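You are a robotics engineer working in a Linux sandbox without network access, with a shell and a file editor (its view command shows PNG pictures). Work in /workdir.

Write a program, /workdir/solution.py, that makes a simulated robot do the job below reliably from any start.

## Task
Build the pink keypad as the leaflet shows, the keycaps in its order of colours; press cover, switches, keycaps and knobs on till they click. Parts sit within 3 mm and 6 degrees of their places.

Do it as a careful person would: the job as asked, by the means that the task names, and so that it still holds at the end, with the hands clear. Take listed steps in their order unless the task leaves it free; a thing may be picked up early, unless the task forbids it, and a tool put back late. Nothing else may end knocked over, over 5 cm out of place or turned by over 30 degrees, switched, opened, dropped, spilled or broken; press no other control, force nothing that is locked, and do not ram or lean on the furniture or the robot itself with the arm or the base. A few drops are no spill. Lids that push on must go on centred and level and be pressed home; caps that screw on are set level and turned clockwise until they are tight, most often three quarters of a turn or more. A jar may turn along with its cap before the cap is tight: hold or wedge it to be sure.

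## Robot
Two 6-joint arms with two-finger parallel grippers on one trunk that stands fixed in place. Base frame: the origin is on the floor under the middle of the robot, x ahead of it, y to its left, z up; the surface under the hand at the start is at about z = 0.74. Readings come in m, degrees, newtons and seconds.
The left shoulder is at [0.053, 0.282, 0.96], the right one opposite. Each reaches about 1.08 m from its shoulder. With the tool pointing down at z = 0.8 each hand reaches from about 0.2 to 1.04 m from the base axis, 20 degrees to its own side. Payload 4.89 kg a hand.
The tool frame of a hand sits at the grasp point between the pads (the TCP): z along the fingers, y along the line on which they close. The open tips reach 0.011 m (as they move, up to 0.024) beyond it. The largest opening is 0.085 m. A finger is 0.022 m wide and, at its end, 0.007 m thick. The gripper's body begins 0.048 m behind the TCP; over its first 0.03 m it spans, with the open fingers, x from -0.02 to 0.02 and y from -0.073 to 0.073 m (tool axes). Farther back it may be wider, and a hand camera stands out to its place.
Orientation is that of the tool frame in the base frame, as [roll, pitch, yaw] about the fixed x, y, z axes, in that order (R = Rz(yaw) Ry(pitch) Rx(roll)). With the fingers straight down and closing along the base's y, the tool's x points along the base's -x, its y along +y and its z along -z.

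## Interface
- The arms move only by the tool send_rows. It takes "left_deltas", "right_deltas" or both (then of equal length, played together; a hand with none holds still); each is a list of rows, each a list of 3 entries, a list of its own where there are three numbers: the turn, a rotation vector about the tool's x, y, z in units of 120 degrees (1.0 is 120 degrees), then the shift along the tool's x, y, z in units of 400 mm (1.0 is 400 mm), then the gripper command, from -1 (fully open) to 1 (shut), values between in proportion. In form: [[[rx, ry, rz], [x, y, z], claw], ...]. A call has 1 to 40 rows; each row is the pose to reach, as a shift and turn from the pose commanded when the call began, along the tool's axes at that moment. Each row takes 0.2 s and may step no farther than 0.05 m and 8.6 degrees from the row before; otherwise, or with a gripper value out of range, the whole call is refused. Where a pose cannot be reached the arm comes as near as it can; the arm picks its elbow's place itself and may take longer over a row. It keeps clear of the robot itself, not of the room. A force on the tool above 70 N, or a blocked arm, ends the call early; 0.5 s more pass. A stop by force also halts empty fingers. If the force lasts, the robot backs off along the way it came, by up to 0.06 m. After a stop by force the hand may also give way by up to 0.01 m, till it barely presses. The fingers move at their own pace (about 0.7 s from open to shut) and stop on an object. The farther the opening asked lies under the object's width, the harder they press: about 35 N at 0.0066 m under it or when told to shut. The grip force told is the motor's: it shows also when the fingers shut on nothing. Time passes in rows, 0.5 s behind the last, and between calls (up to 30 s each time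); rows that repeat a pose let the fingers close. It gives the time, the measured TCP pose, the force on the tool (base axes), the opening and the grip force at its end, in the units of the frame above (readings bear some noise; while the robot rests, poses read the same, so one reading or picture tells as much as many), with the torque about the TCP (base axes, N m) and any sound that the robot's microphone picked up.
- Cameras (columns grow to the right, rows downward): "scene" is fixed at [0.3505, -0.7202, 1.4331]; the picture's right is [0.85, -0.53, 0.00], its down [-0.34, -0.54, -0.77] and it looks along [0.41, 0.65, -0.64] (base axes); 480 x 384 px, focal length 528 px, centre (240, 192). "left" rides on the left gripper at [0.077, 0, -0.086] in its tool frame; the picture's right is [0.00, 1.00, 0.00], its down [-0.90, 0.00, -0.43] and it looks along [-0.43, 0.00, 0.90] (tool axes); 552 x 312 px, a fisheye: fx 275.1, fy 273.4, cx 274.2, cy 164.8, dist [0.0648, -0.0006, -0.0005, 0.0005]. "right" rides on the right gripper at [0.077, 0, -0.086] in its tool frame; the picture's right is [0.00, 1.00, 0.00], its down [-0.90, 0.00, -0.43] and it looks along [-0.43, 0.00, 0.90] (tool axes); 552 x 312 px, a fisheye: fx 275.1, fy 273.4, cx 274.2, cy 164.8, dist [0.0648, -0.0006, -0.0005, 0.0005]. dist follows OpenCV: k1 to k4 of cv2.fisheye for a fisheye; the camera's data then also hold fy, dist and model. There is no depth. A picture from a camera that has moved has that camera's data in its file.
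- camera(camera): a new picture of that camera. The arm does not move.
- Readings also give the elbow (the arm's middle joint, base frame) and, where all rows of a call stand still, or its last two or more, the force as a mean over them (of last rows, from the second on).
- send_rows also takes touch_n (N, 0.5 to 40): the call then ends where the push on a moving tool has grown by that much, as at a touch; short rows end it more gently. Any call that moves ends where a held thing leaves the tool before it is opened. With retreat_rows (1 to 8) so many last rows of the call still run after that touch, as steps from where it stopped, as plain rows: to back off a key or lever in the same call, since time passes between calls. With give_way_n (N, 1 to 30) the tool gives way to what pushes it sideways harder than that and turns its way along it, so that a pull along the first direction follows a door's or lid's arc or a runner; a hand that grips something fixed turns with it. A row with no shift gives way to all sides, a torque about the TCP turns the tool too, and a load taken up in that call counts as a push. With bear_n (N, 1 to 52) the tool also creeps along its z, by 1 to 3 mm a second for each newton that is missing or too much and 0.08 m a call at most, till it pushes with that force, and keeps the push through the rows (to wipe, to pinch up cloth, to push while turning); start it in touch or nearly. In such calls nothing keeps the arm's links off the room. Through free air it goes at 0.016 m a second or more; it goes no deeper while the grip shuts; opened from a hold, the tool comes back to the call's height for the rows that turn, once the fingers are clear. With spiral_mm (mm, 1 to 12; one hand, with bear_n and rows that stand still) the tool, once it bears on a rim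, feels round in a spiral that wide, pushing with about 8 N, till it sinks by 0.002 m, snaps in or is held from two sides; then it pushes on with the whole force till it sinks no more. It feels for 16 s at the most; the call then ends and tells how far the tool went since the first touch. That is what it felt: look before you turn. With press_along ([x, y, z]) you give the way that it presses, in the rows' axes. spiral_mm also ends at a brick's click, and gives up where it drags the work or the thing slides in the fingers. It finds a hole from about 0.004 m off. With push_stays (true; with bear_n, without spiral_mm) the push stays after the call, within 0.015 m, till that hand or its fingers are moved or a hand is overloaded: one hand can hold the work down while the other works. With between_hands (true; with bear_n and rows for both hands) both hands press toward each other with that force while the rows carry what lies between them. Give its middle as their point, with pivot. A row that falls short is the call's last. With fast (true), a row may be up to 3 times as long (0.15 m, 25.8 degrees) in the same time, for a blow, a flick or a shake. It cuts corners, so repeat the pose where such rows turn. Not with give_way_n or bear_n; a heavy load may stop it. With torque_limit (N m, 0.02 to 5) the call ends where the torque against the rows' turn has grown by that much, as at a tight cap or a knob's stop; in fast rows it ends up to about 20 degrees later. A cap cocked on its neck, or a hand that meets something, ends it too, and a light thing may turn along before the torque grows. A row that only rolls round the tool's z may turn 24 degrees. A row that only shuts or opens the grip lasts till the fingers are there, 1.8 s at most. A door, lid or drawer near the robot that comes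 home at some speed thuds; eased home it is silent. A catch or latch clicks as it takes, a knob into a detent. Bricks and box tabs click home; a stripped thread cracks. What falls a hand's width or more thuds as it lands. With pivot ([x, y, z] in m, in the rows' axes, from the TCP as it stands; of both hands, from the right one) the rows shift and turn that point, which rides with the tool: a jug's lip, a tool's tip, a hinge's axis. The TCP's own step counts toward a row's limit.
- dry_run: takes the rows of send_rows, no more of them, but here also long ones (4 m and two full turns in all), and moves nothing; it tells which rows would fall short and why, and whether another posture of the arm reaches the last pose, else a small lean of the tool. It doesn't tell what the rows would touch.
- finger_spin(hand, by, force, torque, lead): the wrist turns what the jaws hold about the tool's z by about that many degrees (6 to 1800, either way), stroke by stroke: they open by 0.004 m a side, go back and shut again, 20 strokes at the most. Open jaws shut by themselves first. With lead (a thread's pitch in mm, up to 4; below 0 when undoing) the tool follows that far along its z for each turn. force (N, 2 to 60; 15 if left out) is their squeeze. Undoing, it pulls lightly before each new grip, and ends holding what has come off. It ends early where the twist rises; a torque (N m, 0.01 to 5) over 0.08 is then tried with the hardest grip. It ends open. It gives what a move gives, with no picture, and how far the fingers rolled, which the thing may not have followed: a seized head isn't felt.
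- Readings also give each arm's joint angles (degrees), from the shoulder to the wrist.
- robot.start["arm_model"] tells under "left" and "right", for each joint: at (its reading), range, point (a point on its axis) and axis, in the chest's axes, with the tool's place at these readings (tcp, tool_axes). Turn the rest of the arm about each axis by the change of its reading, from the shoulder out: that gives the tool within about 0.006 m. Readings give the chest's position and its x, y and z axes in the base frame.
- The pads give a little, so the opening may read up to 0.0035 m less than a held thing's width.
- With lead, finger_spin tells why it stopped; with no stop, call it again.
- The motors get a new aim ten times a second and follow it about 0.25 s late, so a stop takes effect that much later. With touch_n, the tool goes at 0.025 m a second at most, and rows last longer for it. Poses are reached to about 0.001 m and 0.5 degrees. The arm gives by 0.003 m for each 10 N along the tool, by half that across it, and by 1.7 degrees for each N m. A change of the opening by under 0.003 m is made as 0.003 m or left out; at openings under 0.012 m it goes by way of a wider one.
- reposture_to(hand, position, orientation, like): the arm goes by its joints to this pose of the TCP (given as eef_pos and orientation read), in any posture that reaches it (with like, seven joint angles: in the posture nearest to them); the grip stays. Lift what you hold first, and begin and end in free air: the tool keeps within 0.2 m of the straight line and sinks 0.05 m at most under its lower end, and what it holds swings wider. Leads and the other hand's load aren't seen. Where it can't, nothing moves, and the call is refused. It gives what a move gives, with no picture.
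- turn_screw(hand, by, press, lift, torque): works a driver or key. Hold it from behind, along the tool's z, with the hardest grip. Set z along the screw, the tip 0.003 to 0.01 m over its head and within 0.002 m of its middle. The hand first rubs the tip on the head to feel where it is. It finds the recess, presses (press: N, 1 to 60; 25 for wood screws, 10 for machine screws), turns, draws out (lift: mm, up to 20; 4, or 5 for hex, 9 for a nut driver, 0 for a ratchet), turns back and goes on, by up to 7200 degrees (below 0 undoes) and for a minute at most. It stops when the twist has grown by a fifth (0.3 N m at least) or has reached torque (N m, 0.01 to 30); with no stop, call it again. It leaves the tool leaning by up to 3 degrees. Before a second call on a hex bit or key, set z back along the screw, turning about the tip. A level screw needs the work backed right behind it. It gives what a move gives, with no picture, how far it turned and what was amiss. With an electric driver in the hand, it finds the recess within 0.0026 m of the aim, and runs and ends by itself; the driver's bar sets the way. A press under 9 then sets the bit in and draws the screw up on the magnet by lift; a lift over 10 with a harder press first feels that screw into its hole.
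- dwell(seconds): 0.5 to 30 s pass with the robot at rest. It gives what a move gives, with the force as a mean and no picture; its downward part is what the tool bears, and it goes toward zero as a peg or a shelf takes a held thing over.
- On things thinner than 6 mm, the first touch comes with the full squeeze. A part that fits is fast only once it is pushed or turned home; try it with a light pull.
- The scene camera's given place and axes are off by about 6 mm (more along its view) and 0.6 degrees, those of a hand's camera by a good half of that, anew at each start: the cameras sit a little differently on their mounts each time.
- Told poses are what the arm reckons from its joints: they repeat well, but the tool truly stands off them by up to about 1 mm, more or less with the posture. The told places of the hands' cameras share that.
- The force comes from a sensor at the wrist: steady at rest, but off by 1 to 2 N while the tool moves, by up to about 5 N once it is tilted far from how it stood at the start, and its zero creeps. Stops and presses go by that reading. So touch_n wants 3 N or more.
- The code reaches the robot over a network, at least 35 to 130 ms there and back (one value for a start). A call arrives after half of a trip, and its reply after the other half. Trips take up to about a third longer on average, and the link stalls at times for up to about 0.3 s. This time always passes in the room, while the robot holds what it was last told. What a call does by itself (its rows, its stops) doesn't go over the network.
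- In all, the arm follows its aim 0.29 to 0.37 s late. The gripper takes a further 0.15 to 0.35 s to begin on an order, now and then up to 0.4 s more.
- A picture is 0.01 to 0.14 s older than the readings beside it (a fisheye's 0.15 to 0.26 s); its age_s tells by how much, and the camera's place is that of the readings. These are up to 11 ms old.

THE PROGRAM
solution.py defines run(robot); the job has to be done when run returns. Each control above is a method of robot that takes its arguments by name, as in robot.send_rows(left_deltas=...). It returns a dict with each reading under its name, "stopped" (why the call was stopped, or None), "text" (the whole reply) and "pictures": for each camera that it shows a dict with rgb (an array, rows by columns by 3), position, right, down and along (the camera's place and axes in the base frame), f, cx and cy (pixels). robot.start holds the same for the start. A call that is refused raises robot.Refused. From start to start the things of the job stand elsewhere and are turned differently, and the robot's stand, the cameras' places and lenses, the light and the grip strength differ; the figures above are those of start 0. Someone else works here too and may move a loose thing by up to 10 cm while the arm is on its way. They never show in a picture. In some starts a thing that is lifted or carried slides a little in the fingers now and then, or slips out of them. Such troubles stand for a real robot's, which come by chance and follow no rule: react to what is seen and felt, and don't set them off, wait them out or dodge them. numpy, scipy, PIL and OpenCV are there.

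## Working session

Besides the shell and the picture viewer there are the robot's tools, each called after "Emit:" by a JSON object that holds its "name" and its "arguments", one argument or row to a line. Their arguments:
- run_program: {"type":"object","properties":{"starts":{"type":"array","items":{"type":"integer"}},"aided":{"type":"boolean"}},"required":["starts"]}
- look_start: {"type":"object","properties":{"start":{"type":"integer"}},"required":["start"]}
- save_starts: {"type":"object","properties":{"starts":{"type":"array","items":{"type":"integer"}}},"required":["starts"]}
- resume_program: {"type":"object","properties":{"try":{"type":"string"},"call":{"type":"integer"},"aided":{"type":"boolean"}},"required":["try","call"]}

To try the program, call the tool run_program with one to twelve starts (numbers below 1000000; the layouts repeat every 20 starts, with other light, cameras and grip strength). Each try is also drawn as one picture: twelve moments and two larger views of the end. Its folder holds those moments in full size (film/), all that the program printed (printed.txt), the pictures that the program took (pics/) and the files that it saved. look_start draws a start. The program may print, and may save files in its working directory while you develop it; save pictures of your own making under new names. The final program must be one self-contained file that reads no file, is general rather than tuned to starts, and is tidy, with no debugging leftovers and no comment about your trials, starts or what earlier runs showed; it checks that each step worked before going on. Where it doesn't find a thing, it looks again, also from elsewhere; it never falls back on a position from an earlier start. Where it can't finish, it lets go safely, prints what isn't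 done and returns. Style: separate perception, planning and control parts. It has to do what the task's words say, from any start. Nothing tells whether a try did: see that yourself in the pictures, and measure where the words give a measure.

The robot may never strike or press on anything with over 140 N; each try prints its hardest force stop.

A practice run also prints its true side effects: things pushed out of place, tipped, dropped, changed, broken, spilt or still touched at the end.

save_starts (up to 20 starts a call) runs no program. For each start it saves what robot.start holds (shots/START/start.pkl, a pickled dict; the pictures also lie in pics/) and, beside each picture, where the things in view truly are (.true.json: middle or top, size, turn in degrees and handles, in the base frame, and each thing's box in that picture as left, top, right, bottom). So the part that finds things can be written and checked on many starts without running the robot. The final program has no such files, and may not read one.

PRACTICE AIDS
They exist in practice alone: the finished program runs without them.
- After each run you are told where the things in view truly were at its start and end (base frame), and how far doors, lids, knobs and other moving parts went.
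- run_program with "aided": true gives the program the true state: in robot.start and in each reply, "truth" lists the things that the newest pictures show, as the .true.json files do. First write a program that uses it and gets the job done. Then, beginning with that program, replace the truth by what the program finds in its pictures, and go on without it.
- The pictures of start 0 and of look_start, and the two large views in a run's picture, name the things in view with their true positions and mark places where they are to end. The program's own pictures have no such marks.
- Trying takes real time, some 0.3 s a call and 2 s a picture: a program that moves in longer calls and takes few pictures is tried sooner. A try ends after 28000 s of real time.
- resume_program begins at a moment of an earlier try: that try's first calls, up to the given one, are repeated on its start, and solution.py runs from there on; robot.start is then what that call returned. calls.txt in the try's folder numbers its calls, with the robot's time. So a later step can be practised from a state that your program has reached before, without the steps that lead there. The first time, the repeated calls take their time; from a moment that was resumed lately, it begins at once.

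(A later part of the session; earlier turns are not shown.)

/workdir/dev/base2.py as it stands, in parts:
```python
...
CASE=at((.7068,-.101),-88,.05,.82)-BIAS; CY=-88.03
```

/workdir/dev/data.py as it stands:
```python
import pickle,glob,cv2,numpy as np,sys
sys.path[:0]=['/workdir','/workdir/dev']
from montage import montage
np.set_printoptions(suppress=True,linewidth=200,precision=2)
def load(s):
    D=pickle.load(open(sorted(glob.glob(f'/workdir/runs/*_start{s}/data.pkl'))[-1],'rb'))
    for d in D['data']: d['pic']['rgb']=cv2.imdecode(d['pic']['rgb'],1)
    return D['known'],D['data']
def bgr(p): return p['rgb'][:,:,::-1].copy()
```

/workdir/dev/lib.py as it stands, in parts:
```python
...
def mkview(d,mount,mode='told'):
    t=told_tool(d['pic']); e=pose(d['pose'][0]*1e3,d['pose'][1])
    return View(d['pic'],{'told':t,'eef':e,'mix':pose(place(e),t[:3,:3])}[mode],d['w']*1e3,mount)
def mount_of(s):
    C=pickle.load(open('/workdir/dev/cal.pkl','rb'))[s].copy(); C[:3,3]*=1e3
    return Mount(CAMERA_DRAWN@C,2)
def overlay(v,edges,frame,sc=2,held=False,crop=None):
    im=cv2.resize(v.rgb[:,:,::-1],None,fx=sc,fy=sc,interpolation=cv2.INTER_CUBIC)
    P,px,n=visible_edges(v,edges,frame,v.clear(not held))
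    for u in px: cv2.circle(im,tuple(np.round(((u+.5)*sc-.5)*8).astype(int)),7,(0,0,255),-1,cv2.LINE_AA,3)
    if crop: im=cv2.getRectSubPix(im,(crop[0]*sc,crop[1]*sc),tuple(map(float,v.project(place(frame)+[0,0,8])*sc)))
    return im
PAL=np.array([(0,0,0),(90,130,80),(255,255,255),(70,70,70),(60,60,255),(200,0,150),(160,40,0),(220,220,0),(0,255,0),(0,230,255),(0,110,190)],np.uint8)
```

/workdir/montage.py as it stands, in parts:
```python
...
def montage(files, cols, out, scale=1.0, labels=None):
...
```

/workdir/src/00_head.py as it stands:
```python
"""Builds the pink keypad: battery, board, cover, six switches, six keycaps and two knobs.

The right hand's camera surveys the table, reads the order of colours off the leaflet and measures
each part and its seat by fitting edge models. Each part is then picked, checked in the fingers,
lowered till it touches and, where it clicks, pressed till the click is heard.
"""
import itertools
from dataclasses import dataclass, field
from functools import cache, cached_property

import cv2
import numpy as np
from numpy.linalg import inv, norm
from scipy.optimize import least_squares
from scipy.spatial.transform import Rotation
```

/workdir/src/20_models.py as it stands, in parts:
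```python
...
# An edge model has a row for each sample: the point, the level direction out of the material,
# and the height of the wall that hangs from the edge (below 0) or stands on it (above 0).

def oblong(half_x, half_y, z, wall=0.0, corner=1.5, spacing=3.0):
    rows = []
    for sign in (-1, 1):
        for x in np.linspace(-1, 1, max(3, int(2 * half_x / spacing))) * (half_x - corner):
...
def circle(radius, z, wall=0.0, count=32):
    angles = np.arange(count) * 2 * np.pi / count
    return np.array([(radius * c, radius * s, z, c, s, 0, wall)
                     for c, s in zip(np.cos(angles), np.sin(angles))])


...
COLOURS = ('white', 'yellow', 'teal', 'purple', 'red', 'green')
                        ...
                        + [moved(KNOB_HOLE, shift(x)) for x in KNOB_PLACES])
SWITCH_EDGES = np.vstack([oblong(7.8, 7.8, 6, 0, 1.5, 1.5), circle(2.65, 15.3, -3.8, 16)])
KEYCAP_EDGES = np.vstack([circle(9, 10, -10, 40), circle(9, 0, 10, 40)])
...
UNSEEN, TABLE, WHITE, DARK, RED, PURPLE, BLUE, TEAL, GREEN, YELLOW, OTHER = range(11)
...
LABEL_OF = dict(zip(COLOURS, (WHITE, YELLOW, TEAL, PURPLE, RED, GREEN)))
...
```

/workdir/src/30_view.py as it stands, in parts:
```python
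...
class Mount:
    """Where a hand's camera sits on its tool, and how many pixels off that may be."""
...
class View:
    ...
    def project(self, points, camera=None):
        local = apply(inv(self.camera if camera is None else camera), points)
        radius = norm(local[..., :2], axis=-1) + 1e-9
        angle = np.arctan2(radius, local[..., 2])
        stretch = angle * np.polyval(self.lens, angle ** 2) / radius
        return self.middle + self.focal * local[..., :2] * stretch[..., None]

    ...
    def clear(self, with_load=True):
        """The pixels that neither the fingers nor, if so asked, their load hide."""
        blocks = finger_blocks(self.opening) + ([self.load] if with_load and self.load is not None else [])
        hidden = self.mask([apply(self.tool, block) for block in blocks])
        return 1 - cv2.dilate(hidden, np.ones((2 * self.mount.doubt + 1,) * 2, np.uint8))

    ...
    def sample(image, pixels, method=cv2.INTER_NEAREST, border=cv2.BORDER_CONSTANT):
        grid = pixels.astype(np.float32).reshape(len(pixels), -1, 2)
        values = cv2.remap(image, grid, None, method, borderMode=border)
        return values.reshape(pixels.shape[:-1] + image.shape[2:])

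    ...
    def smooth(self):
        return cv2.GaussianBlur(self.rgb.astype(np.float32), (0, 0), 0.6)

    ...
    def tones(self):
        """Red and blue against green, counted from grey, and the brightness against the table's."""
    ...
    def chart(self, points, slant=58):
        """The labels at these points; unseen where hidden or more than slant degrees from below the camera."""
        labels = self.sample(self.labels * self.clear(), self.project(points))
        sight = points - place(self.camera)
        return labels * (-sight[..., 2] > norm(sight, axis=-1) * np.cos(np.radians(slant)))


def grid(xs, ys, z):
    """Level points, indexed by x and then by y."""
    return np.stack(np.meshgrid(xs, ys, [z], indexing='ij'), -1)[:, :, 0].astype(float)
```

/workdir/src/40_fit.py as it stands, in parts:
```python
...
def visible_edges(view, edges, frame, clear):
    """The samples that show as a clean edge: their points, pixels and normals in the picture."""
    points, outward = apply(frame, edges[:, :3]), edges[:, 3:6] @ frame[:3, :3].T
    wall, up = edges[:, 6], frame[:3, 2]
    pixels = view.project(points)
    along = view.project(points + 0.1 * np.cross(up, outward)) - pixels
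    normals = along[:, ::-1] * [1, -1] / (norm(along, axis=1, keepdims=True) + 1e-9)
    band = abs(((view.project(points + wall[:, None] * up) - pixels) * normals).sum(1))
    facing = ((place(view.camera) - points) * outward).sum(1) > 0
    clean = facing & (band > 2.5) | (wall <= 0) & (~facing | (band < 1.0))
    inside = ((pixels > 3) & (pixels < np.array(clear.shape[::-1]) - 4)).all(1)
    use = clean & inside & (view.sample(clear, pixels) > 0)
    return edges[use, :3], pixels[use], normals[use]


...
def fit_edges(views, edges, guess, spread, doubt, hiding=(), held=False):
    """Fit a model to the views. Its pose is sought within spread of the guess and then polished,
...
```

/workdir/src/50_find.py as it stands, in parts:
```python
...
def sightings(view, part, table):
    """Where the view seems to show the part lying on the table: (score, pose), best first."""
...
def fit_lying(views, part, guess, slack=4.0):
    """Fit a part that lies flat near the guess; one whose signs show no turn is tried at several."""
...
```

View /workdir/viz/a.png

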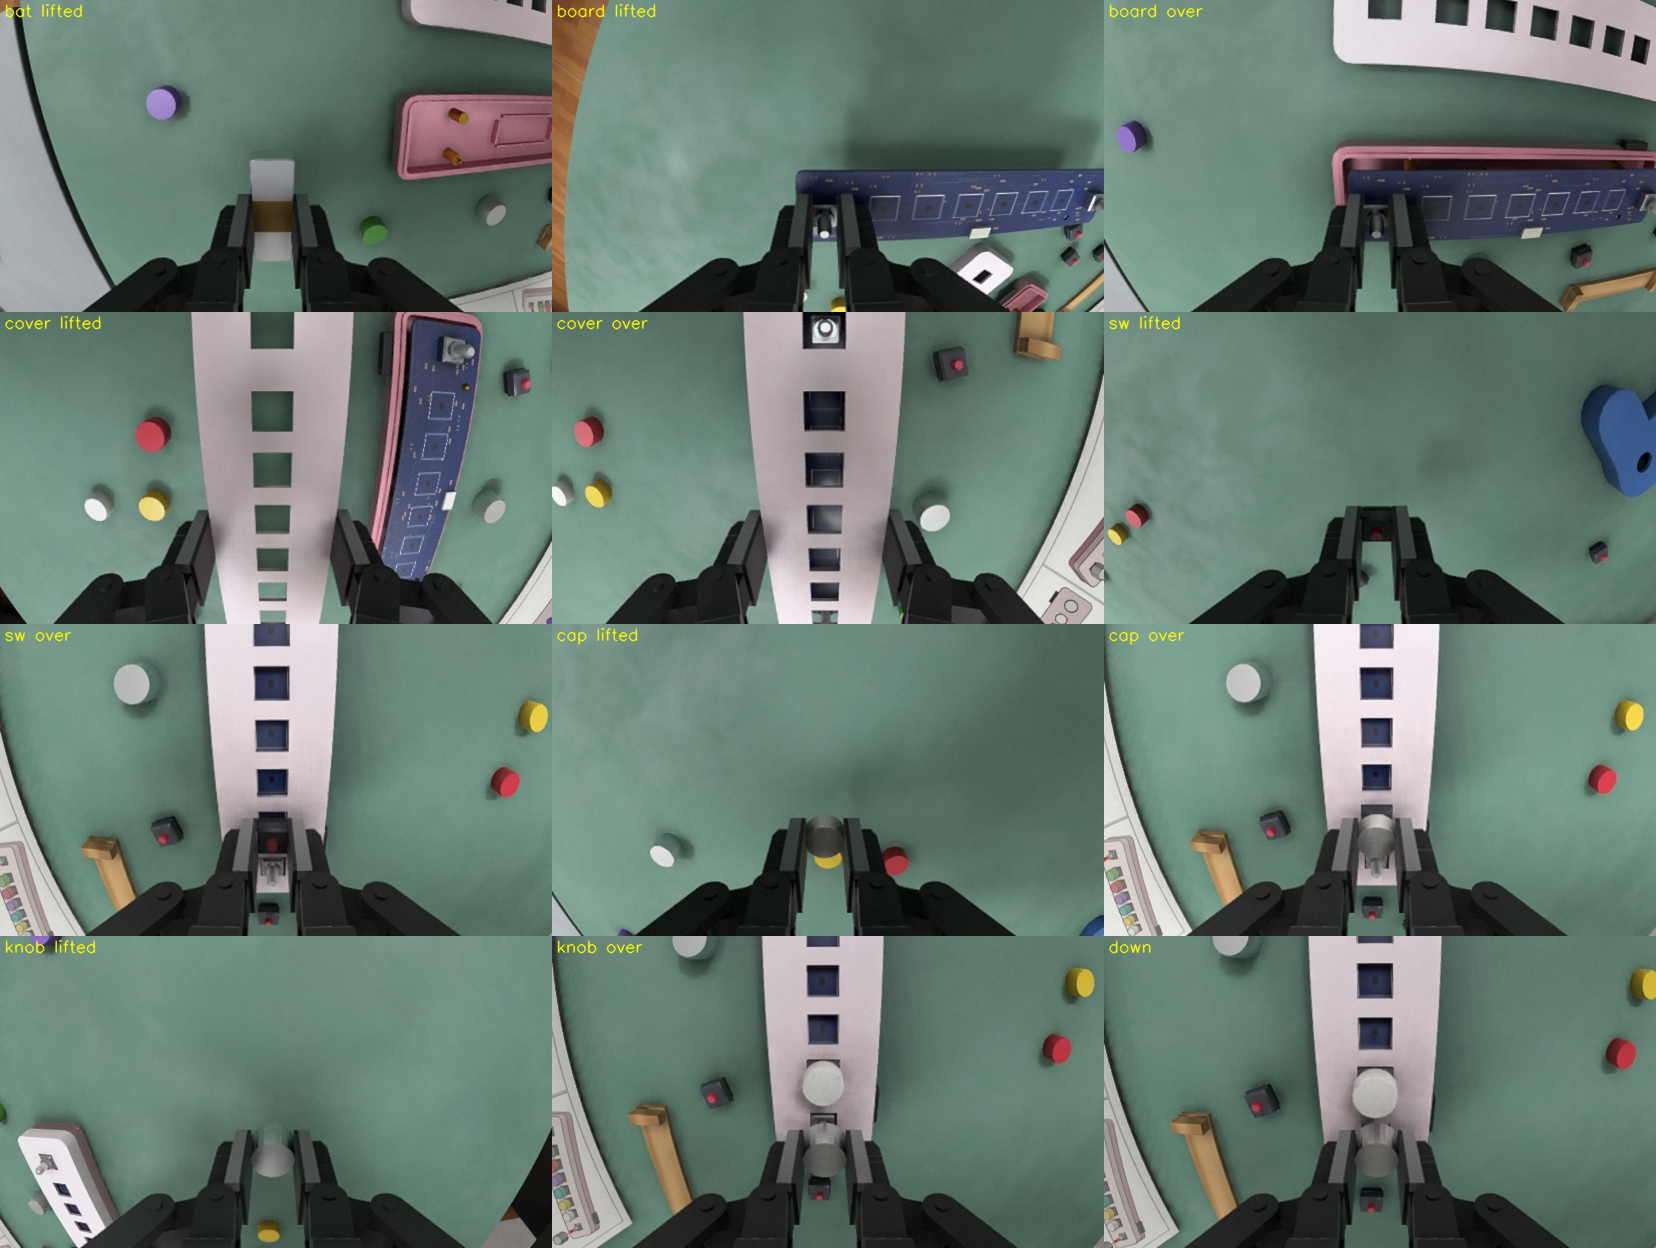

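```bash
cd /workdir && cat > dev/t4.py <<'E'
from lib import *
import time
NAMES={'keypad case':CASE,'keypad battery':BATTERY,'keypad cover':COVER,'key switch':SWITCH,**{c+' keycap':p for c,p in KEYCAPS.items()}}
cal=pickle.load(open('dev/cal2.pkl','rb')); rng=np.random.default_rng(0)
R={}
for s in range(20,40):
    K,D=load(s); m=Mount(cal[s,'eef'],2)
    for i,d in enumerate(D):
        n=d['tag'][5:]
        if not d['tag'].startswith('look') or n not in NAMES: continue
        p=NAMES[n]; V=[mkview(e,m,'eef') for e in D[i:i+2]]
        T=[t for t in D[i+1]['truth'] if t['name']==n]
        if not T: continue
        t=min(T,key=lambda t:norm(np.array(t['centre'])-D[i+1]['pose'][0])); c=np.array(t['centre'])*1e3
        true=flat(c[0],c[1],740,t['yaw'])
        if p is CASE: true=true@shift(y=2.5)
        t0=time.time()
        S=[x for x in sightings(V[0],p,740) if apart(x[1],true)<15]
        if not S: print(s,n,'no sighting'); continue
        f0=fit_lying(V[:1],p,S[0][1]); f1=fit_edges(V[1:],p.edges,f0.pose,(2,2,0,0,0,3 if p.period else 0),(9,9,.3,.2,.2,9 if p.period else .01))
        f2=fit_edges(V,p.edges,f0.pose,(1,1,0,0,0,2 if p.period else 0),(9,9,1,.2,.2,9 if p.period else .01))
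        o=fit_lying(V[:1],KNOB,S[0][1]).quality if n.startswith('white') else 0
        e=place(inv(V[0].tool)@f2.pose)-place(inv(V[0].tool)@true); dd=place(inv(V[0].tool)@f1.pose)-place(inv(V[0].tool)@f0.pose)
        ey=wrap(yaw_of(f2.pose)-t['yaw'],p.period) if p.period else 0
        R.setdefault(n,[]).append([S[0][0],f0.quality,f1.quality,*e,ey,*dd[:2],o,time.time()-t0])
        if norm(e)>2 or abs(ey)>3 or f0.quality<.5 or f1.quality<.5: print(s,n,np.array(R[n][-1]))
for n,r in R.items():
    r=np.array(r); print(n,len(r)); print('  med',np.median(r,0)); print('  mad',1.48*np.median(abs(r-np.median(r,0)),0)); print('  min',r.min(0)); print('  max',r.max(0))
E
python3 dev/t4.py
```

```text
20 yellow keycap [ 0.99  0.62  0.83 -1.2   0.04  2.4   0.   -0.07 -0.91  0.    0.09]
20 white keycap [ 0.98  0.79  0.61 -0.61 -0.21  2.06  0.   -0.94 -0.4   0.48  0.09]
20 key switch [ 0.96  0.69  0.48 -0.68  1.44 -0.79 -1.31  2.61 -1.94  0.    0.14]
20 key switch [ 0.97  0.63  0.57 -1.21 -0.45 -2.15 -1.71  1.89 -1.22  0.    0.13]
20 key switch [ 0.98  0.62  0.39 -0.43 -0.64  2.46  2.04  2.2   0.11  0.    0.14]
20 keypad case [ 0.45  0.74  0.63 -8.26  0.87 -0.28 -0.73 -0.36 -0.63  0.    0.25]
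20 green keycap [ 0.99  0.66  0.72 -1.36  0.09  2.82  0.    0.31  0.21  0.    0.09]
20 purple keycap [ 0.98  0.58  0.66 -1.29  0.27  1.84  0.   -0.44  0.82  0.    0.08]
20 teal keycap [ 0.99  0.55  0.65 -0.92  0.11  2.15  0.   -0.78 -0.63  0.    0.07]
21 red keycap [ 0.99  0.86  0.75 -1.3  -0.33  2.94  0.   -0.77 -0.08  0.    0.08]
21 purple keycap [ 0.98  0.68  0.72 -1.76 -0.22  2.74  0.   -0.75  0.07  0.    0.09]
21 yellow keycap [ 0.98  0.89  0.87 -1.17  0.46  2.67  0.    0.08 -0.61  0.    0.08]
21 teal keycap [ 0.99  0.68  0.72 -1.05  0.39  2.67  0.   -0.83  0.3   0.    0.07]
22 key switch [ 0.47  0.58  0.48  0.45 -0.16  0.8   2.98 -0.56  0.45  0.    0.13]
22 keypad case no sighting
22 red keycap [ 0.98  0.69  0.69 -1.04 -0.05  1.79  0.   -0.47  0.07  0.    0.09]
22 green keycap [ 0.99  0.7   0.7  -0.92 -0.26  1.96  0.   -0.8   0.47  0.    0.09]
23 keypad cover no sighting
23 keypad case no sighting
23 purple keycap [ 0.98  0.67  0.7  -0.49 -0.08  2.31  0.   -0.8   0.21  0.    0.09]
23 yellow keycap [ 0.98  0.74  0.7  -1.95 -0.31  4.11  0.   -1.29 -0.39  0.    0.1 ]
23 white keycap [ 0.98  0.9   0.83 -1.29  0.33  2.14  0.   -0.56 -0.83  0.43  0.1 ]
24 green keycap [ 0.99  0.71  0.79 -0.58 -1.02  2.81  0.   -1.    0.05  0.    0.09]
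24 teal keycap [ 0.99  0.66  0.81 -0.86 -1.47  2.14  0.   -0.43 -0.16  0.    0.08]
24 red keycap [ 0.99  0.7   0.89 -1.84 -0.77  1.26  0.   -1.13  0.22  0.    0.08]
24 purple keycap [ 0.97  0.92  0.94 -0.55 -1.55  2.58  0.   -0.38  0.19  0.    0.08]
24 key switch [ 0.93  0.81  0.57 -1.14 -2.03 -1.34 -0.   -0.64  0.87  0.    0.14]
24 keypad case no sighting
25 key switch [ 0.95  0.85  0.5   1.04  0.73 -2.11  0.31 -0.5  -0.56  0.    0.14]
25 keypad case [ 0.51  0.61  0.53 -6.88  0.36 -0.19  0.62 -1.66  0.28  0.    0.18]
25 yellow keycap [ 0.99  0.89  0.62 -0.44 -0.36  2.64  0.   -0.39 -0.1   0.    0.08]
26 key switch [ 0.96  0.87  0.59  0.71  0.78  2.22 -1.93  2.08 -0.35  0.    0.16]
26 key switch [ 0.96  0.62  0.57  0.33  0.63 -2.26 -0.26  2.06 -0.27  0.    0.13]
26 purple keycap [ 0.97  0.67  0.58 -1.3   0.64  2.73  0.   -0.21 -0.43  0.    0.09]
26 key switch [ 0.96  0.85  0.61  1.09  1.5  -1.8  -0.74  2.38 -0.81  0.    0.14]
26 yellow keycap [ 0.99  0.96  0.67 -0.65  1.57  3.6   0.    0.38 -1.1   0.    0.08]
26 keypad case [ 0.5   0.58  0.5  -4.96 -0.08 -0.88 -0.49  2.24 -0.58  0.    0.18]
26 red keycap [ 0.98  0.82  0.58  0.38  0.69  3.41  0.    0.24 -0.9   0.    0.08]
26 key switch [ 0.95  0.66  0.61  1.67  2.07 -1.32 -0.95  1.84 -1.32  0.    0.15]
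26 keypad battery [ 0.94  0.95  0.95 -1.01  0.05  2.85 -0.34  1.11  0.59  0.    0.24]
26 teal keycap [ 0.99  0.59  0.58 -0.64  0.87  2.28  0.    0.48 -0.87  0.    0.09]
26 white keycap [ 0.98  0.88  0.72 -1.85 -0.83  3.88  0.   -0.59 -2.31  0.4   0.1 ]
27 key switch [ 0.95  0.87  0.61  0.83 -0.54 -2.43  2.07 -0.26  0.71  0.    0.16]
27 keypad case no sighting
27 key switch [ 0.96  0.77  0.66 -0.01 -0.2  -2.18 -0.34  1.41  0.62  0.    0.14]
28 teal keycap [ 0.99  0.83  0.62  0.32  0.6   2.45  0.   -0.47  0.05  0.    0.08]
28 keypad case [ 0.49  0.63  0.6  -5.2   0.89 -1.6   0.75  2.48  0.3   0.    0.16]
28 key switch [ 0.96  0.68  0.46  0.48  0.65  1.8   0.29  0.53 -0.08  0.    0.14]
29 keypad case [ 0.49  0.64  0.51 -6.73  0.3  -0.32  0.08  0.62 -0.43  0.    0.19]
29 white keycap [ 0.99  0.93  0.64 -0.26 -0.11  3.84  0.    0.36 -0.33  0.57  0.11]
29 green keycap [ 1.    0.71  0.59 -1.1  -0.66  2.93  0.   -0.74 -0.35  0.    0.09]
29 yellow keycap [ 0.99  0.93  0.65 -0.49 -0.97  1.83  0.   -0.36  0.28  0.    0.09]
29 key switch [ 0.97  0.79  0.56 -0.54 -1.25 -1.99  0.54  2.31  0.52  0.    0.17]
29 red keycap [ 0.98  0.75  0.6   0.59 -0.73  2.32  0.    0.05 -0.6   0.    0.1 ]
30 keypad case [ 0.5   0.66  0.55 -5.78 -0.87 -1.46 -0.22  2.32  0.43  0.    0.17]
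30 key switch [ 0.94  0.72  0.48  0.21 -0.69 -1.67  0.22  1.74 -0.08  0.    0.12]
30 key switch no sighting
30 yellow keycap [ 0.99  1.    0.66 -0.95  0.54  3.14  0.    0.58 -0.31  0.    0.08]
30 purple keycap [ 0.96  0.86  0.67 -1.56 -0.77  4.28  0.    0.67 -0.3   0.    0.08]
30 teal keycap [ 0.99  0.71  0.6  -0.67 -0.34  3.36  0.    0.39  0.78  0.    0.09]
30 white keycap [ 0.97  0.93  0.77 -0.99 -0.61  3.52  0.   -0.31  1.23  0.45  0.1 ]
31 key switch [ 0.96  0.74  0.48 -0.8   0.19 -0.93  0.06  2.35 -0.48  0.    0.13]
31 key switch [ 0.96  0.81  0.43 -0.39  0.02 -1.06 -0.18  2.72 -0.84  0.    0.14]
31 key switch [ 0.97  0.75  0.46 -0.77 -1.78  0.79  1.22  2.17  0.82  0.    0.13]
31 key switch [ 0.95  0.91  0.63 -0.46 -1.77 -1.95  0.3   2.24  1.13  0.    0.14]
31 keypad case no sighting
31 white keycap [ 0.99  1.    0.79  1.   -1.56  0.86  0.   -0.49  0.78  0.4   0.1 ]
31 yellow keycap [ 0.99  0.74  0.81 -1.72 -0.82  3.3   0.    0.27  0.53  0.    0.08]
31 red keycap [ 0.98  0.84  0.74 -0.03 -0.64  2.06  0.   -0.63  0.85  0.    0.08]
31 teal keycap [ 0.99  0.66  0.6  -1.5  -1.14  5.07  0.    0.83 -0.24  0.    0.08]
31 purple keycap [ 0.97  0.61  0.72 -1.56 -0.36  1.96  0.   -0.33  0.64  0.    0.08]
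31 key switch [ 0.97  0.66  0.33 -0.67 -0.84  2.22 -0.61  2.27  1.28  0.    0.14]
32 keypad case no sighting
32 red keycap [ 0.99  0.93  0.66 -0.16 -0.29  2.01  0.   -0.53 -0.24  0.    0.08]
32 yellow keycap [ 0.99  0.97  0.7  -1.2  -0.07  3.58  0.    0.6   0.23  0.    0.08]
32 purple keycap [ 0.97  0.66  0.81 -1.23 -0.3   3.5   0.   -1.06  0.43  0.    0.08]
33 teal keycap [ 0.99  0.7   0.61 -1.34 -0.9   2.76  0.   -0.2   0.83  0.    0.09]
33 purple keycap [ 0.97  0.65  0.7  -0.75 -1.    2.51  0.   -0.6  -0.72  0.    0.08]
33 red keycap [ 0.98  0.75  0.63 -0.41 -0.15  1.99  0.   -0.84 -0.89  0.    0.09]
33 green keycap [ 0.99  0.68  0.53 -1.04 -0.37  2.34  0.   -0.64 -1.    0.    0.08]
33 white keycap [ 0.98  0.78  0.78 -1.51 -0.45  3.74  0.    0.46  0.28  0.48  0.08]
33 keypad case no sighting
33 key switch [ 0.76  0.55  0.65  0.77 -0.21 -1.18 -4.54  1.9  -0.72  0.    0.14]
33 key switch [ 0.95  0.72  0.59  0.23 -1.73 -1.22  0.78  2.1   1.11  0.    0.13]
34 keypad case no sighting
34 key switch [ 0.96  0.77  0.72 -0.85 -0.26  2.39 -0.54  2.03 -0.32  0.    0.15]
34 red keycap [ 0.99  0.79  0.63 -1.45 -0.06  2.21  0.   -0.74 -0.61  0.    0.08]
34 white keycap [ 0.99  1.    0.81 -1.87  0.31  2.61  0.   -1.02  0.02  0.54  0.09]
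34 green keycap [ 0.99  0.74  0.77 -0.96  0.59  2.23  0.   -0.84  0.07  0.    0.08]
34 purple keycap [ 0.97  0.68  0.92 -0.88 -0.5   2.19  0.   -1.06  0.37  0.    0.08]
34 key switch [ 0.95  0.83  0.54  0.57  0.76 -3.33 -0.84 -1.41 -0.28  0.    0.15]
35 green keycap [ 0.99  0.69  0.72 -1.47  0.14  3.61  0.    0.41 -0.21  0.    0.08]
35 keypad case no sighting
35 red keycap [ 0.98  0.77  0.66  0.04 -0.57  2.38  0.   -0.21 -0.21  0.    0.08]
35 purple keycap no sighting
35 teal keycap [ 0.99  0.66  0.58 -0.91 -0.    3.42  0.    0.56  0.83  0.    0.08]
35 yellow keycap [ 0.99  0.97  0.96 -0.88  0.34  2.69  0.    0.11  0.35  0.    0.09]
35 keypad battery [ 0.93  0.97  0.95 -1.14 -0.24  2.63  0.38  0.76 -0.94  0.    0.23]
36 key switch [ 0.97  0.91  0.57 -0.19  0.85 -2.02  1.92  1.74 -0.66  0.    0.14]
36 key switch [ 0.96  0.62  0.57 -0.15  0.05 -2.11  0.28  1.72  0.2   0.    0.14]
36 key switch [ 0.95  0.72  0.48 -0.59 -0.04  0.66  0.34  1.03  0.2   0.    0.12]
36 yellow keycap [ 0.99  0.96  0.92 -0.6   0.23  2.61  0.    0.08  1.1   0.    0.08]
36 keypad case [ 0.5   0.59  0.49 -6.15  0.05 -1.43  0.21  1.39  0.72  0.    0.2 ]
36 key switch [ 0.96  0.64  0.67 -0.76 -1.01  2.96 -2.52  2.41  1.33  0.    0.15]
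37 white keycap [ 0.98  0.57  0.64  1.44  0.36  2.55  0.   -0.49 -0.32  0.52  0.09]
37 keypad case no sighting
37 yellow keycap [ 0.99  0.51  0.62  0.4  -0.53  4.67  0.    1.85  0.78  0.    0.09]
37 green keycap [0.99 0.45 0.67 1.02 0.16 3.46 0.   1.59 1.04 0.   0.09]
37 purple keycap [ 0.96  0.53  0.61  1.1  -0.21  1.87  0.    1.23  0.74  0.    0.08]
37 key switch [ 0.95  0.82  0.61  2.23  1.4   0.81  0.78  2.17 -1.26  0.    0.13]
37 key switch [ 0.96  0.63  0.63  1.    2.44  0.29  0.61  3.41 -1.68  0.    0.14]
37 key switch [ 0.96  0.63  0.72  2.41 -0.46 -1.59  0.56  2.38  0.11  0.    0.14]
37 key switch [ 0.93  0.75  0.63  1.28 -1.18  2.02 -3.91  1.98 -0.91  0.    0.14]
37 key switch [ 0.67  0.6   0.63  1.9  -0.72  0.56  0.83  2.06  0.    0.    0.14]
37 teal keycap [0.99 0.5  0.67 1.35 0.24 3.19 0.   1.94 0.96 0.   0.08]
37 keypad battery [ 0.9   0.82  0.82 -0.05  0.29  2.11  0.01  1.2   0.71  0.    0.15]
38 yellow keycap [ 0.99  0.67  0.96 -0.24  0.21  2.52  0.   -0.21  0.44  0.    0.09]
38 white keycap [ 0.98  0.72  0.68 -0.15  0.35  2.8   0.    0.1  -0.35  0.57  0.09]
38 purple keycap [ 0.97  0.54  0.63 -0.27  0.17  2.    0.   -0.25 -0.25  0.    0.08]
38 key switch [ 0.95  0.69  0.46  0.1   0.51  0.54  0.05  1.87 -0.78  0.    0.15]
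38 key switch [ 0.96  0.65  0.48  0.3   0.16  1.67  0.1   1.22 -0.9   0.    0.15]
39 red keycap [ 0.98  0.76  0.57 -0.4   0.43  2.14  0.   -0.57 -0.4   0.    0.08]
39 key switch [ 0.96  0.75  0.54  0.2   1.06 -2.32 -0.75  0.8  -1.2   0.    0.14]
39 green keycap [ 0.99  0.59  0.64 -0.34  0.11  2.05  0.   -0.46 -0.82  0.    0.08]
39 keypad case [ 0.48  0.68  0.67 -4.67  0.88 -0.09  0.21  3.1  -0.43  0.    0.22]
39 key switch [ 0.95  0.79  0.48  0.78 -0.42 -0.9  -0.78 -0.18  1.37  0.    0.13]
39 teal keycap [ 0.99  0.61  0.59 -0.51  0.05  2.7   0.   -0.53 -0.3   0.    0.08]
39 yellow keycap [ 0.99  0.85  0.91 -0.35 -0.26  1.97  0.   -0.37 -0.2   0.    0.08]
39 white keycap [ 0.99  0.78  0.78 -0.75  0.16  2.22  0.   -0.32 -0.58  0.49  0.1 ]
keypad cover 19
  med [ 0.54  1.    1.    0.02  0.1   0.49 -0.02  0.24 -0.03  0.    0.3 ]
  mad [0.03 0.   0.   0.56 0.36 0.72 0.27 0.41 0.51 0.   0.03]
  min [ 0.31  0.7   0.65 -0.85 -1.69 -0.35 -0.98 -0.56 -1.02  0.    0.24]
  max [0.57 1.   1.   0.8  0.67 1.84 0.66 0.65 0.41 0.   0.38]
red keycap 20
  med [ 0.98  0.79  0.65 -0.29 -0.31  1.76  0.   -0.6  -0.01  0.    0.08]
  mad [0.01 0.09 0.08 0.73 0.64 0.7  0.   0.35 0.89 0.   0.  ]
  min [ 0.98  0.62  0.57 -1.84 -1.35 -0.14  0.   -1.13 -1.07  0.    0.07]
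  max [0.99 1.   0.91 1.8  0.69 3.41 0.   0.24 1.2  0.   0.1 ]
yellow keycap 20
  med [ 0.99  0.87  0.82 -0.59 -0.12  2.57  0.   -0.28  0.06  0.    0.08]
  mad [0.   0.14 0.18 0.57 0.51 1.3  0.   0.56 0.68 0.   0.01]
  min [ 0.98  0.51  0.62 -1.95 -0.97 -0.48  0.   -1.29 -1.29  0.    0.08]
  max [1.   1.   1.   0.4  1.57 4.67 0.   1.85 1.1  0.   0.1 ]
white keycap 19
  med [ 0.98  0.93  0.78 -0.25 -0.16  2.06  0.   -0.49 -0.24  0.48  0.1 ]
  mad [0.01 0.1  0.12 0.85 0.48 1.42 0.   0.27 0.5  0.07 0.  ]
  min [ 0.97  0.57  0.6  -1.87 -1.56  0.11  0.   -1.07 -2.31  0.36  0.08]
  max [0.99 1.   1.   1.44 0.36 3.88 0.   0.46 1.23 0.57 0.11]
key switch 114
  med [ 0.96  0.72  0.59  0.29 -0.19 -0.29  0.28  1.47  0.03  0.    0.14]
  mad [0.01 0.08 0.07 0.72 0.62 1.29 0.92 0.84 0.75 0.   0.01]
  min [ 0.47  0.55  0.33 -1.21 -2.03 -3.33 -4.54 -2.46 -1.94  0.    0.12]
  max [0.98 0.91 0.78 2.41 2.44 2.96 2.98 3.41 1.56 0.   0.18]
keypad case 10
  med [ 0.49  0.65  0.58 -5.49  0.18 -0.5   0.1   1.05 -0.08  0.    0.2 ]
  mad [0.01 0.07 0.11 1.52 0.38 0.58 0.5  1.99 0.65 0.   0.03]
  min [ 0.45  0.58  0.49 -8.26 -0.87 -1.6  -0.73 -1.66 -0.63  0.    0.16]
  max [0.51 0.99 0.94 0.59 0.89 0.2  0.75 3.1  0.72 0.   0.25]
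green keycap 20
  med [ 0.99  0.68  0.71 -0.29 -0.1   1.54  0.   -0.72  0.19  0.    0.08]
  mad [0.   0.05 0.1  0.64 0.6  1.04 0.   0.32 0.66 0.   0.  ]
  min [ 0.99  0.45  0.53 -1.47 -1.02 -0.46  0.   -1.15 -1.    0.    0.07]
  max [1.   0.82 0.91 1.02 0.86 3.61 0.   1.59 1.22 0.   0.1 ]
keypad battery 20
  med [ 0.93  0.97  0.93 -0.13 -0.24  0.83  0.01  0.01  0.26  0.    0.2 ]
  mad [0.02 0.04 0.07 0.32 0.39 0.99 0.52 0.7  0.63 0.   0.04]
  min [ 0.89  0.82  0.8  -1.14 -0.79 -0.65 -1.32 -0.94 -1.27  0.    0.15]
  max [0.97 1.   1.   0.57 0.88 2.85 1.12 1.2  1.07 0.   0.31]
purple keycap 18
  med [ 0.97  0.66  0.7  -0.52 -0.18  1.98  0.   -0.56  0.21  0.    0.08]
  mad [0.   0.03 0.15 0.79 0.54 0.77 0.   0.35 0.67 0.   0.01]
  min [ 0.96  0.53  0.57 -1.76 -1.55  0.66  0.   -1.15 -0.72  0.    0.07]
  max [0.98 0.92 0.94 1.1  0.64 4.28 0.   1.23 0.82 0.   0.1 ]
teal keycap 20
  med [ 0.99  0.67  0.62 -0.48 -0.15  2.14  0.   -0.42  0.51  0.    0.08]
  mad [0.   0.07 0.06 0.77 0.5  0.94 0.   0.47 0.67 0.   0.01]
  min [ 0.99  0.5   0.53 -1.5  -1.47 -1.47  0.   -1.18 -0.87  0.    0.07]
  max [1.   0.86 0.83 1.35 0.87 5.07 0.   1.94 1.74 0.   0.1 ]
```

```bash
cd /workdir && cat > dev/t5.py <<'E'
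from lib import *
cal=pickle.load(open('dev/cal2.pkl','rb'))
ims=[]
for s,n,p in ((20,'key switch',SWITCH),(26,'key switch',SWITCH),(31,'key switch',SWITCH),(21,'yellow keycap',KEYCAPS['yellow']),(31,'teal keycap',KEYCAPS['teal']),(26,'red keycap',KEYCAPS['red'])):
    K,D=load(s); m=Mount(cal[s,'eef'],2)
    i=[i for i,d in enumerate(D) if d['tag']=='look '+n][0]
    V=[mkview(e,m,'eef') for e in D[i:i+2]]
    t=min([t for t in D[i+1]['truth'] if t['name']==n],key=lambda t:norm(np.array(t['centre'])-D[i+1]['pose'][0])); c=np.array(t['centre'])*1e3
    f=fit_lying(V[:1],p,flat(c[0],c[1],740,t['yaw']))
    for v in V:
        ims.append(cv2.getRectSubPix(cv2.resize((255*(v.rgb[:,:,::-1]/255)**.6).astype(np.uint8),None,fx=4,fy=4,interpolation=cv2.INTER_CUBIC),(256,256),tuple(map(float,v.project(place(f.pose)+[0,0,8])*4))))
        ims.append(overlay(v,p.edges,f.pose,4,crop=(64,64)))
montage(ims,6,'viz/a.png')
E
rm -f viz/a.png; python3 dev/t5.py
```

```text
(no output)
```

View /workdir/viz/a.png

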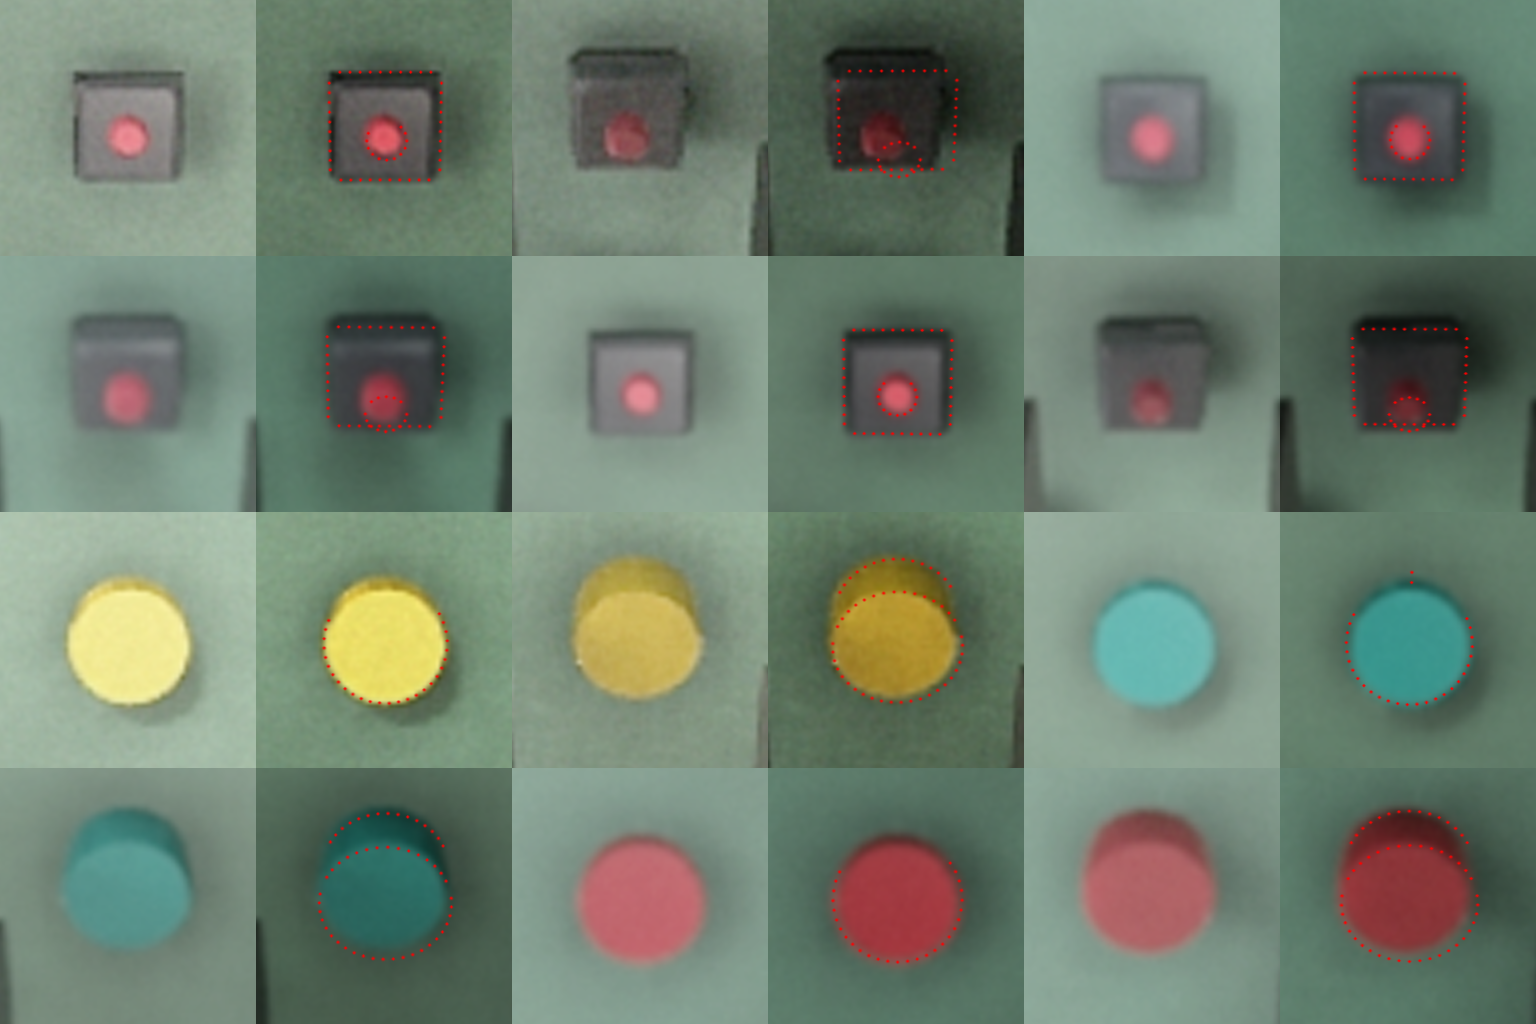

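```bash
cd /workdir && python3 - <<'E'
import re
p='src/20_models.py'; s=open(p).read()
s=s.replace("""# and the height of the wall that hangs from the edge (below 0) or stands on it (above 0).
""","""# and the height of the wall that hangs from the edge (below 0) or stands on it (above 0).
# Samples with the wall OUTLINE count only where they lie on the model's outline.
OUTLINE = 99.0

""")
s=s.replace("SWITCH_EDGES = np.vstack([oblong(7.8, 7.8, 6, 0, 1.5, 1.5), circle(2.65, 15.3, -3.8, 16)])",
"""STEM = circle(2.65, 15.3, -3.8, 16)
SWITCH_EDGES = np.vstack([oblong(half, half, z, OUTLINE, 1, 1.5) for half, z in ((6.7, 0), (7.8, 4.8), (7.8, 6), (7.2, 11.5))]
                         + [STEM])
SEATED_SWITCH = np.vstack([oblong(7.8, 7.8, 4.8, 6.7), oblong(7.2, 7.2, 11.5, -6.7), STEM])""")
open(p,'w').write(s)
p='src/40_fit.py'; s=open(p).read()
s=s.replace("""    inside = ((pixels > 3)""","""    outline = wall == OUTLINE
    if outline.any():
        hull = cv2.convexHull(pixels[outline].astype(np.float32))
        clean[outline] = [cv2.pointPolygonTest(hull, tuple(pixel), True) < 0.1 for pixel in pixels[outline]]
    inside = ((pixels > 3)""")
open(p,'w').write(s)
E
cat > src/55_leaflet.py <<'E'


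# ---------------------------------------------------------------------------------------------
# Perception: the leaflet
# ---------------------------------------------------------------------------------------------

def colour_dots(view):
    """The small, strongly coloured spots on paper: their pixels and their colours."""
    vivid = (norm(view.tones[..., :2], axis=2) > 0.3) & (view.clear() > 0)
    paper = cv2.blur((view.labels == WHITE).astype(np.float32), (41, 41)) > 0.2
    pixels, colours = [], []
    for colour in COLOURS[1:]:
        mask = (vivid & paper & (view.labels == LABEL_OF[colour])).astype(np.uint8)
        _, _, stats, middles = cv2.connectedComponentsWithStats(cv2.erode(mask, np.ones((2, 2), np.uint8)))
        dots = middles[1:][(stats[1:, 4] >= 5) & (stats[1:, 2:4].max(1) < 25)] - 0.5
        pixels += list(dots)
        colours += [colour] * len(dots)
    return np.array(pixels), colours


def keycap_rows(view):
    """Every way to read a row of dots as six keycaps: the colours, the first one's pixel, the pitch."""
    pixels, colours = colour_dots(view)
    for first, last in itertools.permutations(pixels, 2):
        for before, gaps in ((0, 5), (0, 4), (1, 4)):
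            pitch = (last - first) / gaps
            slots = first + (np.arange(6)[:, None] - before) * pitch
            distances = norm(slots[:, None] - pixels, axis=2)
            row = tuple(colours[d.argmin()] if d.min() < 0.3 * norm(pitch) else 'white' for d in distances)
            if 6 < norm(pitch) < 30 and len(set(row)) == 6:
                yield row, slots[0], pitch


def read_order(views):
    """The keycaps' colours from the end with the black tab on; None if the views leave it in doubt."""
    votes = Counter()
    for view in views:
        light = np.where(view.clear(), view.smooth.max(2), np.nan).astype(np.float32)
        for row, first, pitch in keycap_rows(view):
            spots = grid(-0.93 + np.array([-1.3, -0.2, 0.2, 1.3]), np.linspace(0.8, 1.5, 8), 0)[..., :2]
            seen = view.sample(light, first + spots @ [pitch, pitch[::-1] * [-1, 1]], cv2.INTER_LINEAR)
            contrast = 1 - seen[1:3].max(0) / (seen[[0, 3]].min(0) + 1)
            votes[row] += max(0, np.nan_to_num(contrast).max() - 0.3)
    (row, best), (_, second) = (votes.most_common(2) + [(None, 0)] * 2)[:2]
    read_order.votes = votes
    return row if best > 0.15 + 3 * second else None
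E
sed -i 's/^import itertools/import itertools\nfrom collections import Counter/' src/00_head.py
cat > dev/t6.py <<'E'
from lib import *
import time
for s in range(20,40):
    K,D=load(s); m=mount_of(s); o=[]
    for I in (range(2,11),(11,),(12,)):
        t0=time.time(); r=read_order([mkview(D[i],m) for i in I])
        o.append(f"{'OK ' if r==COLOURS else r} {[(''.join(c[0] for c in k),round(float(v),2)) for k,v in read_order.votes.most_common(2) if v>0]} {time.time()-t0:.1f}")
    print(s,*o)
E
python3 dev/t6.py
```

```text
20 None [('grptyw', 0.7), ('wgrpty', 0.7)] 0.3 None [('wytprg', 1.06), ('ytprgw', 0.7)] 0.1 OK  [('wytprg', 0.42)] 0.1
21 None [('grptyw', 0.7), ('wgrpty', 0.7)] 0.4 None [('wytprg', 1.02), ('ytprgw', 0.7)] 0.1 OK  [('wytprg', 0.39)] 0.1
22 OK  [('wytprg', 0.33)] 0.3 None [('wytprg', 1.08), ('ytprgw', 0.7)] 0.1 OK  [('wytprg', 0.44)] 0.1
23 None [('wytprg', 0.13)] 0.2 None [('wytprg', 1.08), ('ytprgw', 0.7)] 0.1 OK  [('wytprg', 0.36)] 0.1
24 None [] 0.3 None [('wytprg', 0.88), ('ytprgw', 0.7)] 0.1 OK  [('wytprg', 0.24)] 0.1
25 None [('wgrpty', 0.7), ('wytprg', 0.36)] 0.5 None [('wytprg', 1.04), ('ytprgw', 0.7)] 0.1 OK  [('wytprg', 0.39)] 0.1
26 None [('wytprg', 0.86), ('ytprgw', 0.7)] 0.3 None [('wytprg', 0.81), ('ytprgw', 0.7)] 0.1 OK  [('wytprg', 0.22)] 0.0
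27 None [('wytprg', 0.0)] 0.3 None [('wytprg', 0.84), ('ytprgw', 0.7)] 0.1 None [] 0.1
28 None [('wytprg', 0.98), ('ytprgw', 0.7)] 0.3 None [('wytprg', 0.88), ('ytprgw', 0.7)] 0.1 None [] 0.0
29 None [('grptyw', 0.7), ('wgrpty', 0.7)] 0.3 None [('wytprg', 1.09), ('ytprgw', 0.7)] 0.1 OK  [('wytprg', 0.4)] 0.1
30 None [('wytprg', 0.99), ('ytprgw', 0.7)] 0.3 None [('wytprg', 0.87), ('ytprgw', 0.7)] 0.1 None [] 0.0
31 OK  [('wytprg', 0.2)] 0.4 None [('wytprg', 0.88), ('ytprgw', 0.7)] 0.1 None [] 0.0
32 OK  [('wytprg', 0.16)] 0.2 None [('wytprg', 0.92), ('ytprgw', 0.7)] 0.1 OK  [('wytprg', 0.27)] 0.0
33 None [('wytprg', 1.07), ('ytprgw', 0.7)] 0.3 None [('wytprg', 0.94), ('ytprgw', 0.7)] 0.1 None [] 0.0
34 None [('wytprg', 0.86), ('ytprgw', 0.7)] 0.4 None [('wytprg', 0.88), ('ytprgw', 0.7)] 0.1 OK  [('wytprg', 0.26)] 0.1
35 None [('wytprg', 1.23), ('ytprgw', 0.7)] 0.4 None [('wytprg', 0.97), ('ytprgw', 0.7)] 0.1 None [] 0.1
36 None [] 0.4 None [('wytprg', 0.87), ('ytprgw', 0.7)] 0.1 OK  [('wytprg', 0.15)] 0.0
37 OK  [('wytprg', 0.31)] 0.5 None [('wytprg', 0.94), ('ytprgw', 0.7)] 0.1 None [] 0.1
38 None [('wytprg', 0.02)] 0.5 None [('wytprg', 1.0), ('ytprgw', 0.7)] 0.1 OK  [('wytprg', 0.33)] 0.1
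39 OK  [('wytprg', 0.86)] 0.4 None [('wytprg', 0.85), ('ytprgw', 0.7)] 0.1 None [('wytprg', 0.14)] 0.1
```

```bash
cd /workdir && python3 - <<'E'
p='src/55_leaflet.py'; s=open(p).read()
s=s.replace("light = np.where(view.clear(), view.smooth.max(2), np.nan).astype(np.float32)","light = (view.smooth.max(2) + 1) * view.clear()")
s=s.replace("""            seen = view.sample(light, first + spots @ [pitch, pitch[::-1] * [-1, 1]], cv2.INTER_LINEAR)
            contrast = 1 - seen[1:3].max(0) / (seen[[0, 3]].min(0) + 1)
            votes[row] += max(0, np.nan_to_num(contrast).max() - 0.3)""","""            seen = view.sample(light, first + spots @ [pitch, pitch[::-1] * [-1, 1]])
            if seen.all():
                votes[row] += max(0, 0.7 - (seen[1:3].max(0) / seen[[0, 3]].min(0)).min())""")
open(p,'w').write(s)
E
python3 dev/t6.py
```

```text
20 OK  [('wytprg', 0.35)] 0.3 OK  [('wytprg', 0.42)] 0.1 OK  [('wytprg', 0.46)] 0.1
21 OK  [('wytprg', 0.36)] 0.4 OK  [('wytprg', 0.37)] 0.1 OK  [('wytprg', 0.4)] 0.1
22 OK  [('wytprg', 0.39)] 0.3 OK  [('wytprg', 0.42)] 0.1 OK  [('wytprg', 0.47)] 0.1
23 None [('wytprg', 0.05)] 0.2 OK  [('wytprg', 0.41)] 0.1 OK  [('wytprg', 0.34)] 0.1
24 None [] 0.3 None [('wytprg', 0.09)] 0.1 OK  [('wytprg', 0.39)] 0.1
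25 OK  [('wytprg', 0.43)] 0.5 OK  [('wytprg', 0.37)] 0.1 OK  [('wytprg', 0.32)] 0.1
26 None [('wytprg', 0.12)] 0.3 None [('wytprg', 0.13)] 0.1 OK  [('wytprg', 0.25)] 0.0
27 None [('wytprg', 0.05)] 0.3 None [('wytprg', 0.12)] 0.1 None [] 0.1
28 OK  [('wytprg', 0.38)] 0.3 OK  [('wytprg', 0.25)] 0.1 None [] 0.0
29 None [] 0.3 OK  [('wytprg', 0.43)] 0.1 OK  [('wytprg', 0.36)] 0.1
30 OK  [('wytprg', 0.25)] 0.4 OK  [('wytprg', 0.17)] 0.1 None [] 0.1
31 OK  [('wytprg', 0.23)] 0.4 OK  [('wytprg', 0.22)] 0.1 None [] 0.0
32 None [] 0.2 OK  [('wytprg', 0.19)] 0.1 OK  [('wytprg', 0.3)] 0.0
33 OK  [('wytprg', 0.42)] 0.3 OK  [('wytprg', 0.32)] 0.1 None [] 0.0
34 OK  [('wytprg', 0.18)] 0.4 None [('wytprg', 0.12)] 0.1 OK  [('wytprg', 0.31)] 0.1
35 OK  [('wytprg', 0.68)] 0.4 OK  [('wytprg', 0.38)] 0.1 None [] 0.1
36 None [] 0.4 OK  [('wytprg', 0.25)] 0.1 None [('wytprg', 0.11)] 0.0
37 OK  [('wytprg', 0.33)] 0.4 OK  [('wytprg', 0.17)] 0.1 None [] 0.1
38 None [('ytprgw', 0.05), ('wytprg', 0.04)] 0.5 OK  [('wytprg', 0.29)] 0.1 OK  [('wytprg', 0.3)] 0.1
39 None [('wytprg', 0.09)] 0.5 None [('wytprg', 0.14)] 0.1 None [('wytprg', 0.1)] 0.1
```

```bash
cd /workdir && cat >> src/55_leaflet.py <<'E'


class Terrain:
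    """Where the table is bare, and how high the leaflets rise that lean back from their feet."""
    CELL = 5
    SLOPE = 2.3

    def __init__(self, views, table):
        self.table = table
        self.xs, self.ys = (np.arange(low, high, self.CELL) for low, high in WORK_AREA)
        self.points = grid(self.xs, self.ys, table)
        charts = np.array([view.chart(self.points, slant=68) for view in views])
        self.bare = (charts == TABLE).any(0)
        sheet = np.ones((70 // self.CELL + 1,) * 2, np.uint8)
        paper = np.any([cv2.morphologyEx((cv2.blur(np.float32(chart == WHITE), (5, 5)) > 0.3).astype(np.uint8),
                                         cv2.MORPH_OPEN, sheet) for chart in charts], axis=0)
        paper = cv2.morphologyEx((paper & ~self.bare).astype(np.uint8), cv2.MORPH_OPEN, np.ones((5, 5), np.uint8))
        standing = (paper > 0) & (self.bare.cumsum(0) > 20)
        standing[-1] = True
        self.feet = self.xs[standing.argmax(0)]

    def foot(self, y, width):
        """The nearest x at which something tall stands within width of these y."""
        return np.interp(y, self.ys, minimum_filter1d(self.feet, 2 * width // self.CELL + 1))

    def intrusion(self, points):
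        """How far these points reach into the room that is left to the leaflets."""
        x, y, z = np.reshape(points, (-1, 3)).T
        depth = x + 12 - self.foot(y, 12) - (z - self.table) / self.SLOPE
        return max(0.0, (depth * (z < self.table + 300)).max())
E
sed -i 's/^from scipy.optimize/from scipy.ndimage import minimum_filter1d\nfrom scipy.optimize/' src/00_head.py
cat > dev/t7.py <<'E'
from lib import *
ims=[]
for s in range(20,40):
    K,D=load(s); m=mount_of(s); V=[mkview(d,m) for d in D[2:11]]
    T=Terrain(V,740)
    ch=np.array([v.chart(T.points,68) for v in V]); lab=np.where(T.bare,TABLE,np.where((ch==WHITE).any(0),WHITE,ch.max(0)))
    im=PAL[lab].copy()
    for j,f in enumerate(T.feet): im[int((f-T.xs[0])//5),j]=(255,0,255)
    im=cv2.resize(im,None,fx=1.6,fy=1.6,interpolation=cv2.INTER_NEAREST)
    for k in K: cv2.circle(im,(int((k['centre'][1]*1e3-T.ys[0])/5*1.6),int((k['centre'][0]*1e3-T.xs[0])/5*1.6)),4,(0,0,255),1)
    ims.append(im[::-1,::-1])
montage(ims,5,'viz/a.png',1,list(range(20,40)))
E
rm -f viz/a.png; python3 dev/t7.py
```

```text
(no output)
```

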